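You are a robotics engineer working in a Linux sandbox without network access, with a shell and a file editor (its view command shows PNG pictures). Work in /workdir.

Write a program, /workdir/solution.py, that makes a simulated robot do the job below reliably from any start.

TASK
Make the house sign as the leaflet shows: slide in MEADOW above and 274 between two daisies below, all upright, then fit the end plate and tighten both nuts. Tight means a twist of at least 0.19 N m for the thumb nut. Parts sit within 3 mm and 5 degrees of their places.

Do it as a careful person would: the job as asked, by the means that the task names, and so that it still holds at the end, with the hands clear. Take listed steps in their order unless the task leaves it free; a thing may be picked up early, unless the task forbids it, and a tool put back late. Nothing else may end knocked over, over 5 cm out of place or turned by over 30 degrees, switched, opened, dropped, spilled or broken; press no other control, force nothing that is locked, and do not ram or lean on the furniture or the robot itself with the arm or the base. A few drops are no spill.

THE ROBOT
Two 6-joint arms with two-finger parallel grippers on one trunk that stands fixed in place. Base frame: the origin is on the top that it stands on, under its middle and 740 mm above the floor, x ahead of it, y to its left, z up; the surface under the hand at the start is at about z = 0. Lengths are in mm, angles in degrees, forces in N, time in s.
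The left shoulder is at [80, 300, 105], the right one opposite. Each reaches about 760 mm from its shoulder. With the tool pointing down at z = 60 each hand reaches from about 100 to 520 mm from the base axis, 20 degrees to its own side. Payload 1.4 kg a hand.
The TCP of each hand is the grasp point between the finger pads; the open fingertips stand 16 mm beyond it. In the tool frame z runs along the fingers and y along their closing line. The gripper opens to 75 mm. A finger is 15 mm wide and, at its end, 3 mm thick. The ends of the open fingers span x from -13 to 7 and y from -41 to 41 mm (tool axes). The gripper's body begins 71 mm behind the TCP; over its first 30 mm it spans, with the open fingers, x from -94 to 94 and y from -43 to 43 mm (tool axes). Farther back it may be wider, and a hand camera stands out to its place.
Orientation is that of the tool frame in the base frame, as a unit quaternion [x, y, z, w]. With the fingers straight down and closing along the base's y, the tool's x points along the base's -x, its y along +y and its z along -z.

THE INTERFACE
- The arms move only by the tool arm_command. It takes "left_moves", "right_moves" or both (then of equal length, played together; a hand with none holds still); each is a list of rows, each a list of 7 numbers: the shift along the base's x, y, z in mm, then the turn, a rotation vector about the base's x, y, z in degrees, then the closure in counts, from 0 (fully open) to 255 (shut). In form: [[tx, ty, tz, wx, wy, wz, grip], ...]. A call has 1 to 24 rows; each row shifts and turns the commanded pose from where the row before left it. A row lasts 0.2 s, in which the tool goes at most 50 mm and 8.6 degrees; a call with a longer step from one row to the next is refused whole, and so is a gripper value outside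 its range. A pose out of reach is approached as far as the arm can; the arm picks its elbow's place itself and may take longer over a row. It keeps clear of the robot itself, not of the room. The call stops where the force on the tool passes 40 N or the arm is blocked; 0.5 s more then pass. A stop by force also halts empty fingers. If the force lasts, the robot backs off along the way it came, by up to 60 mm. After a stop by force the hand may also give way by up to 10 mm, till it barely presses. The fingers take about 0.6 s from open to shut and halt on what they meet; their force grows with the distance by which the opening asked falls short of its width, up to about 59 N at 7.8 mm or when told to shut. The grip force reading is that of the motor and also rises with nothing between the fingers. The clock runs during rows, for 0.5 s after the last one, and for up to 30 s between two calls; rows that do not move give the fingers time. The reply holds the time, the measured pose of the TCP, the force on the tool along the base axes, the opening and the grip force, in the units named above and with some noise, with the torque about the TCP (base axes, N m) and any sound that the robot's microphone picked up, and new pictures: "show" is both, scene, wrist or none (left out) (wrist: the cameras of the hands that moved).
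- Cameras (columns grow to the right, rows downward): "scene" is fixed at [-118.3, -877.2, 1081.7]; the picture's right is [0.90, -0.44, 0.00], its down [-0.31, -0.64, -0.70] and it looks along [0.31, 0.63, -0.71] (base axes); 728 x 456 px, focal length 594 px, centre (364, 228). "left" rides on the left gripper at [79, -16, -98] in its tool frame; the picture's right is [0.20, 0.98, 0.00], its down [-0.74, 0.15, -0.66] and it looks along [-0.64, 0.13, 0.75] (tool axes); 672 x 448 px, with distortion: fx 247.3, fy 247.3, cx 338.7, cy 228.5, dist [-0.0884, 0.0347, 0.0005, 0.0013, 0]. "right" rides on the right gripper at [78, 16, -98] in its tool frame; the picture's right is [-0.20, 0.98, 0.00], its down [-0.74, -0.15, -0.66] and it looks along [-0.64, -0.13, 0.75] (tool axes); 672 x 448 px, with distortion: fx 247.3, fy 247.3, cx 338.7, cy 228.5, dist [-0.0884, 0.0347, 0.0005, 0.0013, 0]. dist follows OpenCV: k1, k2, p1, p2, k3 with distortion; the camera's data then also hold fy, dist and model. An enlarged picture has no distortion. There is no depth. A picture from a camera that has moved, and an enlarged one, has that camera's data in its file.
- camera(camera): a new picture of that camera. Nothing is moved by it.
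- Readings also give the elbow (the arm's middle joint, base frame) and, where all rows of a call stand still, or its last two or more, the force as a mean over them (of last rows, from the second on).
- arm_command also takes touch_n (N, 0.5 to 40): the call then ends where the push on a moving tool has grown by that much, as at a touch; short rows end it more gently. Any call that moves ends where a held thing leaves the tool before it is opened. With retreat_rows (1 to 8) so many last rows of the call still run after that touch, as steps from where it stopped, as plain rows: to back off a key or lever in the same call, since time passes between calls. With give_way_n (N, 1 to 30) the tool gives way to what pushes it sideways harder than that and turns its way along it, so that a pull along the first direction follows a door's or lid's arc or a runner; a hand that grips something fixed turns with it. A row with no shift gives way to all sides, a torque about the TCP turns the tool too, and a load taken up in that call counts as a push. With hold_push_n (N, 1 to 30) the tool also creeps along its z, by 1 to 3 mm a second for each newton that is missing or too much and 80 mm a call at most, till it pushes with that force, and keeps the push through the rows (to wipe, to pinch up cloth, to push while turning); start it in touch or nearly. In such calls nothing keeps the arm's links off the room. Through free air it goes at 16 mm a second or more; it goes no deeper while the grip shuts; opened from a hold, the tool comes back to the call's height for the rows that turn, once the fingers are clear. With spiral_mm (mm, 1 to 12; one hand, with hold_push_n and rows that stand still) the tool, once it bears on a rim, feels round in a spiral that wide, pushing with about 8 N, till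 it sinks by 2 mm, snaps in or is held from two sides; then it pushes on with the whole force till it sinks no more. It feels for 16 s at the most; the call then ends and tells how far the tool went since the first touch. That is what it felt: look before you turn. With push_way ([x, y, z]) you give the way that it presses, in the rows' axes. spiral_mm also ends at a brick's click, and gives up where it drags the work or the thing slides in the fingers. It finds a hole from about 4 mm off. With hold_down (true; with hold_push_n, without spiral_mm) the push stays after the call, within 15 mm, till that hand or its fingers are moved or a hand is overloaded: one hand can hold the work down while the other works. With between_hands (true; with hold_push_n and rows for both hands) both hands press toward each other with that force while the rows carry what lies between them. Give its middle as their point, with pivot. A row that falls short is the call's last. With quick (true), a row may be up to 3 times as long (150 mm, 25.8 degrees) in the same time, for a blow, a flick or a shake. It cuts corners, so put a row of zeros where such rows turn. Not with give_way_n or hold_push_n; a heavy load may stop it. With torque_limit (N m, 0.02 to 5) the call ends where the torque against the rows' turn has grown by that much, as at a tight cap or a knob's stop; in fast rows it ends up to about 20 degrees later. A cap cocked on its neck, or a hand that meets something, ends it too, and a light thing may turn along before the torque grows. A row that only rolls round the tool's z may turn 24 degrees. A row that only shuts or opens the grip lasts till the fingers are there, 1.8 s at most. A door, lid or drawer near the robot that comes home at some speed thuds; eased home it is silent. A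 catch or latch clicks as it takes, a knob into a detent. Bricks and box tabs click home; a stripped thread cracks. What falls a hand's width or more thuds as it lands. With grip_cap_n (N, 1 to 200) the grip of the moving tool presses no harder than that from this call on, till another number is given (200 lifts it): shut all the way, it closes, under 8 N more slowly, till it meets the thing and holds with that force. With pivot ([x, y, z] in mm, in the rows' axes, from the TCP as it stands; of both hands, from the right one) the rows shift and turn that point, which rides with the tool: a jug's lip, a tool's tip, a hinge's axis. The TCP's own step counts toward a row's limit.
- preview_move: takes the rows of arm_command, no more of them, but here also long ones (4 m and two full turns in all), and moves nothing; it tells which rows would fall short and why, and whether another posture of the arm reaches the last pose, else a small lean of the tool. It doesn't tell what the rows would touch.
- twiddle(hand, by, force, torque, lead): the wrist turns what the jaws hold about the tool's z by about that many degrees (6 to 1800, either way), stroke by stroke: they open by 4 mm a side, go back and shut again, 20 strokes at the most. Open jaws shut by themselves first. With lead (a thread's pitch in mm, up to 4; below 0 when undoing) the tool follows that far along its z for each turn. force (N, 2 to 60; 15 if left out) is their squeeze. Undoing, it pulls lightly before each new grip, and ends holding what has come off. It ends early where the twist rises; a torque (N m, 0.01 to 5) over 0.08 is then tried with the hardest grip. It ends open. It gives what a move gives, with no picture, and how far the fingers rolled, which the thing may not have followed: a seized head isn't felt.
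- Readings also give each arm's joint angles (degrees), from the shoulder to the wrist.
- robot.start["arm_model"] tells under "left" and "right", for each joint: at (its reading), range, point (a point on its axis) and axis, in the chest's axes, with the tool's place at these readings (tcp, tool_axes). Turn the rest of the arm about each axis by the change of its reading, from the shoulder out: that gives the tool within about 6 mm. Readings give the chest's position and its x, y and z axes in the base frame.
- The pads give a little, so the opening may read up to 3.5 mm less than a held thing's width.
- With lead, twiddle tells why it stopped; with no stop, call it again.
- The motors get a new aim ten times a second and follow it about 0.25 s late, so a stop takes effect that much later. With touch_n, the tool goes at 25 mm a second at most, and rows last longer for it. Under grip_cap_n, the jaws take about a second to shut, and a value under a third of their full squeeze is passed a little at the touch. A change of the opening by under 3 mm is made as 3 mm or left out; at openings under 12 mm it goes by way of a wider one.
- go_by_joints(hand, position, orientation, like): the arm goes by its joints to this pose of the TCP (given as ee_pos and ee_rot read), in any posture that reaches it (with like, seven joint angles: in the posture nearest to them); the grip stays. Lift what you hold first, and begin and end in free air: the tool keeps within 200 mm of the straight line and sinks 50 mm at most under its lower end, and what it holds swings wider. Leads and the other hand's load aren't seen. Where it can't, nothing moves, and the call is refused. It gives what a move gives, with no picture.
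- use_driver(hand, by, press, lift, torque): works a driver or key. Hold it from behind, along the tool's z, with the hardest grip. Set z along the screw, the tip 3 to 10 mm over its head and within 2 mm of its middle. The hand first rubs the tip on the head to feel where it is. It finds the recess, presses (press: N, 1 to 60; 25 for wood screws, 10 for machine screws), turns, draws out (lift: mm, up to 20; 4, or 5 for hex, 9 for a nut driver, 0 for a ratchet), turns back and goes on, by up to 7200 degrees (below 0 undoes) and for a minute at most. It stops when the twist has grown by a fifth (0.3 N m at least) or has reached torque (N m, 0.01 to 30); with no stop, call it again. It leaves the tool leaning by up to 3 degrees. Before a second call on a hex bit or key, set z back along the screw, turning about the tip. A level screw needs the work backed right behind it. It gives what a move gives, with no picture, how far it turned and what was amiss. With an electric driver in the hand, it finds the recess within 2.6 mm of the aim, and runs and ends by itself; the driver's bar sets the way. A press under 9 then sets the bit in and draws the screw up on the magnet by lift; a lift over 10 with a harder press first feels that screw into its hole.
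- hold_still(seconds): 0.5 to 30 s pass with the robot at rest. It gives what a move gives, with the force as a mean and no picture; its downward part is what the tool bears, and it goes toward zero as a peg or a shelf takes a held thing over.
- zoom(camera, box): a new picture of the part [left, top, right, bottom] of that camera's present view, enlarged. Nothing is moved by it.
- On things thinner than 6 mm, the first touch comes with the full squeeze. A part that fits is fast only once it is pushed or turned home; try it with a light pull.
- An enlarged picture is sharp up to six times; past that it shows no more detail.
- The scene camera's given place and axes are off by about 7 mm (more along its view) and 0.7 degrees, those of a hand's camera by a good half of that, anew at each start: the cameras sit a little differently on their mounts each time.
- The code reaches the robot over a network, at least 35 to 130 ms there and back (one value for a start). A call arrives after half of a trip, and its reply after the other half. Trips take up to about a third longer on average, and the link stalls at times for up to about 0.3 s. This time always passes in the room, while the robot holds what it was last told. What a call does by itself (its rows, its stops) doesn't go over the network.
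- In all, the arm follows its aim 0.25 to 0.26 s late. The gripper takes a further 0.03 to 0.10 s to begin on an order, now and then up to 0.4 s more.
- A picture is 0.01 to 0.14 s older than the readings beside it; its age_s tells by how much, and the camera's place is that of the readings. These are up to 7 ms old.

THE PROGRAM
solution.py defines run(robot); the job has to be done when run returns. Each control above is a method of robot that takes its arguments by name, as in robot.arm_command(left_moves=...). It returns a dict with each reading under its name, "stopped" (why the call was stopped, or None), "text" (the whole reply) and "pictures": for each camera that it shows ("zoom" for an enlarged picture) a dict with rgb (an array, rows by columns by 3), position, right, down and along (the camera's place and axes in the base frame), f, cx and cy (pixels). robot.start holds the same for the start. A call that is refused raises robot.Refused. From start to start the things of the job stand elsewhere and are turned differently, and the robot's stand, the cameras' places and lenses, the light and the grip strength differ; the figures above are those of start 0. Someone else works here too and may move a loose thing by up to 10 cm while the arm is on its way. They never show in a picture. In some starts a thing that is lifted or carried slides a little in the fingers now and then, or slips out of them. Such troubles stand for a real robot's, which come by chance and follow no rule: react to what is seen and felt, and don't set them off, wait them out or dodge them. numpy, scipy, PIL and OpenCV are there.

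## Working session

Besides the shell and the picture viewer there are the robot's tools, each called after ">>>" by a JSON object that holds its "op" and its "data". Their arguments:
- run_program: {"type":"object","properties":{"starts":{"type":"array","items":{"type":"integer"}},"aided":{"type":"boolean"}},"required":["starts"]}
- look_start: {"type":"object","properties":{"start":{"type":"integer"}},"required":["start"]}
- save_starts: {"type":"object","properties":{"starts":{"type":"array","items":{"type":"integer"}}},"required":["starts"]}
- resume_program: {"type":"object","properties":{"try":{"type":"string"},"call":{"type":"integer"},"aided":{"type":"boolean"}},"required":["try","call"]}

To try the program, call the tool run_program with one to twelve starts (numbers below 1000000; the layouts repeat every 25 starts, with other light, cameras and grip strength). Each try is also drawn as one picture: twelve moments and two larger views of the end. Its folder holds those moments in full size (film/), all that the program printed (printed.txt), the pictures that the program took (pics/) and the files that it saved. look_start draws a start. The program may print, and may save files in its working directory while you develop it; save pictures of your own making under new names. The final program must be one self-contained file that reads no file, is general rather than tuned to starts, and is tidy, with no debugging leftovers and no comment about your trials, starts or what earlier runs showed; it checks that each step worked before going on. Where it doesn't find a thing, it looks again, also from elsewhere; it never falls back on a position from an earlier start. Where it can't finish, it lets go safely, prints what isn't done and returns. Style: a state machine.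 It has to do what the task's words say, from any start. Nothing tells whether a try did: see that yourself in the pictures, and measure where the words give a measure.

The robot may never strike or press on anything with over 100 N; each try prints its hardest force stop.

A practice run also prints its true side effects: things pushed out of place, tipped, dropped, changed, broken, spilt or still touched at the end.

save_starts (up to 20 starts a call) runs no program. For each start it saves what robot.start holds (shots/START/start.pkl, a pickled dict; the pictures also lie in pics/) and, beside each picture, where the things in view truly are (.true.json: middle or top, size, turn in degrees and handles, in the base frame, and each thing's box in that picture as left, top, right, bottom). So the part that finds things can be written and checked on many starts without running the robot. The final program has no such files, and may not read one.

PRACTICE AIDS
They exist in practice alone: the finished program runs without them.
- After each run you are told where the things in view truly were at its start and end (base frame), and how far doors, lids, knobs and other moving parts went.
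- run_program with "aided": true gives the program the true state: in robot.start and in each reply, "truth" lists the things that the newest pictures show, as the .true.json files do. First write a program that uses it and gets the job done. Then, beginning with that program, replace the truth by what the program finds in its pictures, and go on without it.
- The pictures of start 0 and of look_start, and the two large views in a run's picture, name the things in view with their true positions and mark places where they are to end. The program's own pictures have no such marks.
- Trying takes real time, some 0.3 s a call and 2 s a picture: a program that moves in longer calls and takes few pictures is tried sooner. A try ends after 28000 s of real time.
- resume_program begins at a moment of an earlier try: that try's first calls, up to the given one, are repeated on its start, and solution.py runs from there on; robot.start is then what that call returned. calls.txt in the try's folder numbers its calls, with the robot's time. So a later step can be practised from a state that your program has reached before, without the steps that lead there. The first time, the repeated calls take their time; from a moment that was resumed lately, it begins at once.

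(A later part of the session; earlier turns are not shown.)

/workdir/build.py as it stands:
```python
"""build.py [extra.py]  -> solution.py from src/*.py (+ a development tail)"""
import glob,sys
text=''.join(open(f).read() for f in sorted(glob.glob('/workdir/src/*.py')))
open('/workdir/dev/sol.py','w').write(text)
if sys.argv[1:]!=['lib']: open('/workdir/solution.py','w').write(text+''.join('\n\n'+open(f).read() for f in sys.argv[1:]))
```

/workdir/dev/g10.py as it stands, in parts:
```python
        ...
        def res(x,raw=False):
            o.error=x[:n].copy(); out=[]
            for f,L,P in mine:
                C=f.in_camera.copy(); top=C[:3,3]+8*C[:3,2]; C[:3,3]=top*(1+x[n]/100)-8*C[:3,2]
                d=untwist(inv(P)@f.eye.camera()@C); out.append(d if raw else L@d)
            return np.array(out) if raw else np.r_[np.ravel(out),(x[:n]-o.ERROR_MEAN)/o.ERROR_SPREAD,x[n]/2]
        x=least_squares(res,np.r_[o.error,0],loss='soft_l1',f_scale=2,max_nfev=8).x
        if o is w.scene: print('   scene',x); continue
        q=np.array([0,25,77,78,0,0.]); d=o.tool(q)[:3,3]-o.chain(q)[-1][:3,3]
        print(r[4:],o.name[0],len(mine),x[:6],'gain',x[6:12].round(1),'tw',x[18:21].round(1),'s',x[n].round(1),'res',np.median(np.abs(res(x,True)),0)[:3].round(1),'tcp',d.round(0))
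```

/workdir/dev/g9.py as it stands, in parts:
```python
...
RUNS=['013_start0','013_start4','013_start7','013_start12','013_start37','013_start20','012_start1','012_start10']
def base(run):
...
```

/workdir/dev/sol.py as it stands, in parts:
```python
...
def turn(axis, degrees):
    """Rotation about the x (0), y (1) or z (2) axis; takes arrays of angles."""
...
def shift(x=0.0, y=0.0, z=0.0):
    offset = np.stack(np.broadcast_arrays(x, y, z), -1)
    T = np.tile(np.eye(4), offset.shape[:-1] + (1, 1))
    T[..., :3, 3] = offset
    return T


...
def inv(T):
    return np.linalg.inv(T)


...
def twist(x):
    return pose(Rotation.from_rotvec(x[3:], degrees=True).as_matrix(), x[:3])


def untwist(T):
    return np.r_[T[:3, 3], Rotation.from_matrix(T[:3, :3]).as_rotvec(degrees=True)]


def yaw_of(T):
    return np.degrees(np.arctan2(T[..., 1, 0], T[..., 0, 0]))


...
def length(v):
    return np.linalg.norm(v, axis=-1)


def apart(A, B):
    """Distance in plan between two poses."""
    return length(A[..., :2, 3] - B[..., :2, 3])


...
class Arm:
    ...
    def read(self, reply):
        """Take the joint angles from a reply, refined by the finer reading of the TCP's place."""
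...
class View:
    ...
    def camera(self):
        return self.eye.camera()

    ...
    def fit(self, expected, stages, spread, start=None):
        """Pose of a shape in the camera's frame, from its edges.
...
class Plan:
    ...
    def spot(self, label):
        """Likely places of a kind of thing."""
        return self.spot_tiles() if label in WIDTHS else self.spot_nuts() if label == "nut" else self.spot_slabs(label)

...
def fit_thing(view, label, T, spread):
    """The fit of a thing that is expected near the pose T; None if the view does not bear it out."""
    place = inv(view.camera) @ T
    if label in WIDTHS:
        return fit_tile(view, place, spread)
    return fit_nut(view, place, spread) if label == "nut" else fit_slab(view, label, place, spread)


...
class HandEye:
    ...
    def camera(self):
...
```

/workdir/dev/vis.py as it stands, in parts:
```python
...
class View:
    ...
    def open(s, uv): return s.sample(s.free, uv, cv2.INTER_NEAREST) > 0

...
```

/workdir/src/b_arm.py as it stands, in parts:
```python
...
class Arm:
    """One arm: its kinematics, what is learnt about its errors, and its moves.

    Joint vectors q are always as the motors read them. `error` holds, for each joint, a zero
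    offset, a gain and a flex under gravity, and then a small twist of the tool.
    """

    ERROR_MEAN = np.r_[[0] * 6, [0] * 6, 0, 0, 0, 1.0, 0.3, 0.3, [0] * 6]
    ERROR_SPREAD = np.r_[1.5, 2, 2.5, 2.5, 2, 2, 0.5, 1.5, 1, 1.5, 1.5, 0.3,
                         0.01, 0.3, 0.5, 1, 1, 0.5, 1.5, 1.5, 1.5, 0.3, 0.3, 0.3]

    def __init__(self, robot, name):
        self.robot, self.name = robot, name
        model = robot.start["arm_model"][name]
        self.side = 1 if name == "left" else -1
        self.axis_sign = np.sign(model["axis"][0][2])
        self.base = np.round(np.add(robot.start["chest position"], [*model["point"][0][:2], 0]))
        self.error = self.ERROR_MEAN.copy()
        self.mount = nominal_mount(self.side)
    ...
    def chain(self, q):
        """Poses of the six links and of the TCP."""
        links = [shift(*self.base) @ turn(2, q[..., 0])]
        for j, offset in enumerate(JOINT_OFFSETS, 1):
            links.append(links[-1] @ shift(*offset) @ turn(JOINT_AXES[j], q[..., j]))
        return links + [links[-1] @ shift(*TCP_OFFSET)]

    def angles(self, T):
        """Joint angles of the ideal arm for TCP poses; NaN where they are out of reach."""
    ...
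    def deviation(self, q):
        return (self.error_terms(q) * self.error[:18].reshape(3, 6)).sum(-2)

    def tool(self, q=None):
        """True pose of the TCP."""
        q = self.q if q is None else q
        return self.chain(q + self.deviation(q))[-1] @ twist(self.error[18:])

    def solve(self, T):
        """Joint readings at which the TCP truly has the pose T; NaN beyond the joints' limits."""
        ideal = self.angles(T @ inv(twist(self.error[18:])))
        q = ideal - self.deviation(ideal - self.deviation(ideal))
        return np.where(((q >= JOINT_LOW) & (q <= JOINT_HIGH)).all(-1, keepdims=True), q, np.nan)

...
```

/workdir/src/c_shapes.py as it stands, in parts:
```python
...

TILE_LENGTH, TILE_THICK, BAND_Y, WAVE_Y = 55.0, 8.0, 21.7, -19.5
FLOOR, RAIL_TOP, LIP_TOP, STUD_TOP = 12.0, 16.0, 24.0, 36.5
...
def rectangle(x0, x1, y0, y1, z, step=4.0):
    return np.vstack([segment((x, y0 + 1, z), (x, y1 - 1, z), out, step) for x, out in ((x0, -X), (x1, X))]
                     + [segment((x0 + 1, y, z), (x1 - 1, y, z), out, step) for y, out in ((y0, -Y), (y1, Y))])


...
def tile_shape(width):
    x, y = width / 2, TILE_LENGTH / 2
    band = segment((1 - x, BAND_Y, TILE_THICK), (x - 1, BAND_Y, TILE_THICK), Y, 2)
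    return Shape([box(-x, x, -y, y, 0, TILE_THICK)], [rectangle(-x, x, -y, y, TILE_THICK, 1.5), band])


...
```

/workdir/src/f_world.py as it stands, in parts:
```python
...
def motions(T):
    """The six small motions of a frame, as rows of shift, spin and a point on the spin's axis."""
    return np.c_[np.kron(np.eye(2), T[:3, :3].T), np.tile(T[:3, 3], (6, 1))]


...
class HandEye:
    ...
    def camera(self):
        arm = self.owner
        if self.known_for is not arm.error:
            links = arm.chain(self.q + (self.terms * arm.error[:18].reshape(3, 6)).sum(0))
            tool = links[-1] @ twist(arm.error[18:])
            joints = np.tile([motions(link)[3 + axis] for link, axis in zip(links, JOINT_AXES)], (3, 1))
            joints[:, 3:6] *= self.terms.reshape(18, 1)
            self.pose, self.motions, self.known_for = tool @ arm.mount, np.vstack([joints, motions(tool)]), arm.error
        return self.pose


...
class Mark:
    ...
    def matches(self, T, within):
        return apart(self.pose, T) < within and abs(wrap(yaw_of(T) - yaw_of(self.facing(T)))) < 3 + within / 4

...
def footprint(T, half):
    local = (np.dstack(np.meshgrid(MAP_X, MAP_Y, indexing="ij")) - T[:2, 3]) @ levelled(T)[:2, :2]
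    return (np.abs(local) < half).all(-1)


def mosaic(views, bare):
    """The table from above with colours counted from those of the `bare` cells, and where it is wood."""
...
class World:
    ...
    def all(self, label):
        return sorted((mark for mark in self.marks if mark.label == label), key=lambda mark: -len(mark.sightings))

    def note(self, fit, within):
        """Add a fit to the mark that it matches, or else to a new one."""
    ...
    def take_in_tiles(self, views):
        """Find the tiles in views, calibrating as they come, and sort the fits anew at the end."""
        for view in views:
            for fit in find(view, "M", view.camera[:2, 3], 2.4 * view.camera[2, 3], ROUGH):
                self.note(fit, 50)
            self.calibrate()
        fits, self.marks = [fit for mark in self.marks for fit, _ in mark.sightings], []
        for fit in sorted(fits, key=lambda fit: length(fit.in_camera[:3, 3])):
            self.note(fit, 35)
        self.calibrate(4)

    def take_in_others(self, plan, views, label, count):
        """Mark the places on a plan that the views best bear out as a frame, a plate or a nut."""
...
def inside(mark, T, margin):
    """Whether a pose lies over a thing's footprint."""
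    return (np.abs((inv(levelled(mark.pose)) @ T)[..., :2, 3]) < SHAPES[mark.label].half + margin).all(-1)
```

```bash
cd /workdir && python - <<'E'
s=open('dev/g10.py').read()
s=s.replace("d=untwist(inv(P)@f.eye.camera()@C)","B=shift(*o.base)@twist(np.r_[x[n+1:n+6],0])@shift(*-o.base) if o is not w.scene else np.eye(4); d=untwist(inv(P)@B@f.eye.camera()@C)")
s=s.replace("x[n]/2]","x[n]/2,x[n+1:]/(10,10,5,1,1)]").replace("np.r_[o.error,0]","np.r_[o.error,[0]*6]").replace("print('   scene',x); continue","continue")
s=s.replace("'tcp',d.round(0))","'base',x[n+1:].round(1))").replace("'gain',x[6:12].round(1),","'g1',x[6].round(1),")
open('dev/g10.py','w').write(s)
E
cd dev && time python g10.py
```

```text
start0 l 22 [0.04 0.02 0.58 2.49 0.09 1.81] g1 -0.1 tw [ 0.5  0.8 -0.1] s -1.0 res [0.6 0.5 0.9] base [14.7 -2.   1.5 -0.  -1.1]
start0 r 20 [ 0.05  0.59 -0.56 -1.17 -0.44 -3.41] g1 -0.0 tw [ 0.9 -0.   0. ] s -1.1 res [0.4 0.8 1. ] base [-8.5  0.8 -0.1 -0.1 -0.9]
start4 l 22 [-0.05  0.34  1.05  2.23  0.93 -1.71] g1 0.2 tw [-0.3  0.7 -0.1] s -0.9 res [0.5 0.4 0.7] base [14.2  3.   0.9 -0.1 -1.1]
start4 r 15 [ 2.17 -0.18 -0.17 -1.75  3.03 -2.57] g1 0.2 tw [ 0.8 -2.5  0.2] s -1.2 res [1.5 1.4 0.4] base [-4.7  3.2 -0.3 -0.2 -0.2]
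start7 l 24 [-0.27  0.26  0.33  0.26  0.09 -0.03] g1 -0.2 tw [ 0.5 -0.  -0. ] s -1.3 res [0.6 0.9 1.2] base [ 2.9  0.4  0.5  0.2 -1. ]
start7 r 21 [ 0.26  0.07  0.68  3.49 -1.48 -3.51] g1 -0.3 tw [ 0.3 -0.9 -0.2] s -1.4 res [0.5 0.5 1.3] base [17.9 -1.6  2.  -0.1 -0.5]
start12 l 16 [-0.61  0.36  0.44  2.39 -1.34 -0.63] g1 -0.4 tw [ 0.2 -0.1 -0.2] s -0.9 res [0.4 0.3 0.9] base [12.2  1.9  2.   0.4 -0.6]
start12 r 19 [-0.19  0.41 -0.96 -2.67  0.81 -3.12] g1 0.0 tw [0.7 0.6 0.1] s -0.1 res [0.5 0.6 1. ] base [-19.4   3.1  -0.5  -0.1  -0.3]
start37 l 15 [-0.91  0.56  0.18  1.92 -1.47 -0.78] g1 -0.5 tw [ 0.6  1.  -0.2] s -1.5 res [0.6 0.7 1.3] base [10.6  3.4  2.   0.1 -1. ]
start37 r 19 [-0.18 -0.07 -0.64 -3.08  0.8  -3.12] g1 0.2 tw [-0.   0.3  0.2] s -0.8 res [0.6 0.5 0.8] base [-18.1   3.5  -1.8  -0.2  -0.3]
start20 l 22 [-0.45  0.56 -0.59 -0.49 -0.81 -1.32] g1 -0.0 tw [-0.3  0.4  0.1] s -1.2 res [0.5 0.6 1. ] base [-4.6  0.7 -0.3 -0.1 -0.7]
start20 r 15 [ 0.32  0.46 -0.18 -0.87  1.31 -0.37] g1 -0.0 tw [0.5 0.1 0. ] s -1.2 res [0.9 0.3 0.5] base [-5.3  2.8 -0.4  0.2 -1. ]
start1 l 26 [-0.22 -0.13  0.61  1.6  -0.18 -1.67] g1 -0.2 tw [-0.3  1.1 -0.1] s -1.3 res [0.5 0.5 0.8] base [10.5  1.   0.7  0.  -0.5]
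start1 r 18 [0.31 0.14 0.29 0.61 0.18 0.44] g1 -0.2 tw [-0.2 -2.6 -0. ] s -0.7 res [0.4 0.8 0.8] base [ 4.3  0.2  0.3 -0.2 -1.2]
start10 l 26 [-0.73  0.45  0.34  0.61 -0.61 -0.51] g1 -0.1 tw [-0.1  0.3 -0. ] s -0.8 res [0.9 0.9 1.2] base [ 4.5  0.8  0.4 -0.4 -1.5]
start10 r 10 [-0.07  0.29 -0.55 -1.34  0.45  0.84] g1 0.1 tw [-0.5 -0.7  0.1] s -0.8 res [0.7 0.8 1.8] base [-11.4   2.7  -0.2  -0.3  -0.7]
real	0m36.863s
user	0m35.955s
sys	0m1.080s
```

```bash
cd /workdir && python - <<'E'
s=open('src/b_arm.py').read()
s=s.replace('''    offset, a gain and a flex under gravity, and then a small twist of the tool.''','''    offset, a gain and a flex under gravity, and then small twists of the tool and of the foot.''')
s=s.replace('''    ERROR_MEAN = np.r_[[0] * 6, [0] * 6, 0, 0, 0, 1.0, 0.3, 0.3, [0] * 6]
    ERROR_SPREAD = np.r_[1.5, 2, 2.5, 2.5, 2, 2, 0.5, 1.5, 1, 1.5, 1.5, 0.3,
                         0.01, 0.3, 0.5, 1, 1, 0.5, 1.5, 1.5, 1.5, 0.3, 0.3, 0.3]
''','''    ERROR_MEAN = np.r_[[0] * 6, [0] * 6, 0, 0, 0, 1.0, 0.3, 0.3, [0] * 6, 0, 0, 0, 0, -0.7, 0]
    ERROR_SPREAD = np.r_[0.6, 1.2, 1.5, 2.5, 2, 2.5, 0.4, 1.2, 1, 1.5, 1.5, 0.3, 0.01, 0.3, 0.5, 1, 1, 0.5,
                         1.2, 1.2, 1.2, 0.3, 0.3, 0.3, 12, 3, 2, 0.3, 0.5, 0.01]
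''')
s=s.replace('''    def tool(self, q=None):
        """True pose of the TCP."""
        q = self.q if q is None else q
        return self.chain(q + self.deviation(q))[-1] @ twist(self.error[18:])
''','''    def footing(self):
        return shift(*self.base) @ twist(self.error[24:]) @ shift(*-self.base)

    def tool(self, q=None):
        """True pose of the TCP."""
        q = self.q if q is None else q
        return self.footing() @ self.chain(q + self.deviation(q))[-1] @ twist(self.error[18:24])
''').replace("self.angles(T @ inv(twist(self.error[18:])))","self.angles(inv(self.footing()) @ T @ inv(twist(self.error[18:24])))")
open('src/b_arm.py','w').write(s)
s=open('src/f_world.py').read()
s=s.replace('''            links = arm.chain(self.q + (self.terms * arm.error[:18].reshape(3, 6)).sum(0))
            tool = links[-1] @ twist(arm.error[18:])
''','''            links = arm.footing() @ arm.chain(self.q + (self.terms * arm.error[:18].reshape(3, 6)).sum(0))
            tool = links[-1] @ twist(arm.error[18:24])
''').replace('''            self.pose, self.motions, self.known_for = tool @ arm.mount, np.vstack([joints, motions(tool)]), arm.error
''','''            self.motions = np.vstack([joints, motions(tool), motions(shift(*arm.base))])
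            self.pose, self.known_for = tool @ arm.mount, arm.error
''')
s=s.replace('''        for fit in sorted(fits, key=lambda fit: length(fit.in_camera[:3, 3])):
            self.note(fit, 35)
''','''        for fit in sorted(fits, key=lambda fit: length(fit.in_camera[:3, 3])):
            if all(mark.matches(fit.pose, 35) for mark in self.marks if apart(mark.pose, fit.pose) < 35):
                self.note(fit, 35)
''')
open('src/f_world.py','w').write(s)
s=open('src/c_shapes.py').read()
s=s.replace("[rectangle(-x, x, -y, y, TILE_THICK, 1.5), band])","[rectangle(BEVEL - x, x - BEVEL, BEVEL - y, y - BEVEL, TILE_THICK, 1.5), band])").replace("TILE_LENGTH, TILE_THICK, BAND_Y, WAVE_Y = 55.0, 8.0, 21.7, -19.5","TILE_LENGTH, TILE_THICK, BEVEL, BAND_Y, WAVE_Y = 55.0, 8.0, 0.25, 21.6, -19.5")
open('src/c_shapes.py','w').write(s)
E
python build.py lib; rm tmp/fits_*; cd dev; export OMP_NUM_THREADS=1 OPENBLAS_NUM_THREADS=1; sed -i 's/; w.calibrate(30); print(.*$//' g9.py; time python g9.py; cat > g11.py <<'E'
from g9 import *
for r in RUNS:
    w,views=base(r)
    bare=np.any([footprint(m.pose,70) for m in w.marks],0)&~np.any([footprint(m.pose,40) for m in w.marks],0)
    plan,wood=mosaic(views,bare); print(r)
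    for l in('frame','plate','nut'):
        for p in plan.spot(l):
            if any(inside(m,p,0) for m in w.marks): continue
            for q in (p,p@turn(2,180))[:1+(l=='frame')]:
                F=[f for f in(fit_thing(v,l,q,(10,10,8,1.5,1.5,5)) for v in views) if f]
                if F or l!='nut': print('  ',l,p[:2,3],round(yaw_of(q)),len(F),round(sum(f.share-.6 for f in F),2))
        w.take_in_others(plan,views,l,1+(l=='nut'))
E
python g11.py
```

```text
013_start0 scale 1.001 rot 0.2 off -1,1 rms 0.6 res [0.65 0.79 1.77 0.32 0.27 0.15] z 0.4
013_start4 scale 0.997 rot -0.4 off -1,-4 rms 3.0 res [0.42 0.66 1.12 0.34 0.38 0.21] z 0.0
013_start7 scale 1.003 rot -0.4 off -11,2 rms 1.0 res [0.44 0.64 1.21 0.54 0.29 0.16] z 0.7
013_start12 scale 0.996 rot 0.3 off 3,-1 rms 0.7 res [0.47 0.63 1.12 0.57 0.43 0.16] z 0.4
013_start37 scale 1.000 rot 0.3 off 2,-2 rms 1.0 res [0.41 0.66 1.17 0.31 0.37 0.12] z 0.3
013_start20 scale 1.005 rot 0.1 off 1,-3 rms 0.6 res [0.54 0.51 0.82 0.25 0.2  0.1 ] z 0.4
012_start1 scale 1.002 rot 0.3 off -8,-2 rms 0.8 res [0.54 0.47 0.88 0.27 0.26 0.09] z 0.1
012_start10 scale 1.000 rot 0.1 off 4,0 rms 0.8 res [0.47 0.57 1.08 0.39 0.3  0.09] z 0.5
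013_start0
   frame [255.  15.] 0 20 4.7
   frame [255.  15.] 180 23 7.93
   plate [ 470. -710.] 0 0 0
   plate [ 280. -615.] 0 1 0.06
   plate [ 325. -665.] 90 0 0
   plate [ 420. -665.] 95 2 0.28
   nut [ 345. -145.] 0 14 4.2
   nut [400. 230.] 0 16 4.41
013_start4
   frame [255. 315.] 70 17 3.33
   frame [255. 315.] -110 21 6.75
   frame [-115.  640.] 105 0 0
   frame [-115.  640.] -75 0 0
   plate [475. 285.] 165 12 4.37
   plate [ 280. -330.] 0 0 0
   plate [ 415. -370.] 90 1 0.1
   plate [ 465. -420.] 0 5 0.59
   nut [500. 150.] 0 6 1.69
   nut [450. 475.] 0 9 2.56
013_start7
   frame [235.  80.] 160 26 8.9
   frame [235.  80.] -20 23 4.87
   plate [ 270. -620.] 0 3 0.31
   plate [ 315. -665.] 90 2 0.18
   plate [-145.  710.] 160 0 0
   plate [465. -10.] 0 14 4.21
   nut [470. 110.] 0 9 2.56
013_start12
   frame [405. 135.] 85 21 6.89
   frame [405. 135.] -95 18 4.0
   frame [-55. 655.] 50 0 0
   frame [-55. 655.] -130 0 0
   plate [ 395. -195.] 90 10 3.1
   plate [-120.  645.] 150 0 0
   plate [-125.  -50.] 120 0 0
   plate [-145. -335.] 160 0 0
   nut [ 265. -195.] 0 3 0.82
   nut [ 545. -170.] 0 10 2.62
013_start37
   frame [410. 135.] 85 18 5.83
   frame [410. 135.] -95 17 3.49
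   frame [-110.  -30.] 0 0 0
   frame [-110.  -30.] 180 0 0
   plate [ 395. -195.] 90 10 3.03
   plate [-145.  -35.] 160 0 0
   plate [530. 820.] 150 0 0
   nut [ 265. -195.] 0 5 1.31
   nut [ 550. -170.] 0 6 1.43
013_start20
   frame [330. 310.] 90 19 3.73
   frame [330. 310.] -90 22 7.24
   frame [ 650. -365.] 90 0 0
   frame [ 650. -365.] -90 1 0.06
   plate [490. 330.] 10 15 5.6
   plate [ 285. -325.] 0 1 0.07
   plate [ 325. -370.] 90 0 0
   plate [ 425. -370.] 90 2 0.21
   nut [470. 205.] 0 13 3.87
   nut [475. 535.] 0 8 2.25
012_start1
   frame [280. 285.] 90 20 4.86
   frame [280. 285.] -90 20 7.19
   plate [425. 295.] 0 19 7.24
   plate [ 365. -360.] 90 3 0.25
   plate [ 270. -355.] 90 2 0.19
   plate [ 230. -320.] 0 4 0.48
   nut [320. 490.] 0 6 1.68
   nut [450. 160.] 0 13 4.05
012_start10
   frame [-115. -495.] 75 0 0
   frame [-115. -495.] -105 0 0
   frame [225. 530.] 5 17 3.65
   frame [225. 530.] -175 19 6.25
   frame [-110. -420.] 90 0 0
   frame [-110. -420.] -90 0 0
   plate [470. 445.] 0 10 3.83
   plate [-125. -555.] 80 0 0
   plate [ 290. -220.] 0 2 0.33
   plate [ 330. -265.] 90 5 0.72
   nut [465. 170.] 0 9 2.57
   nut [430. 605.] 0 9 2.57
   nut [ 680. -385.] 0 1 0.15
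real	4m9.428s
user	4m3.589s
sys	0m6.789s
```

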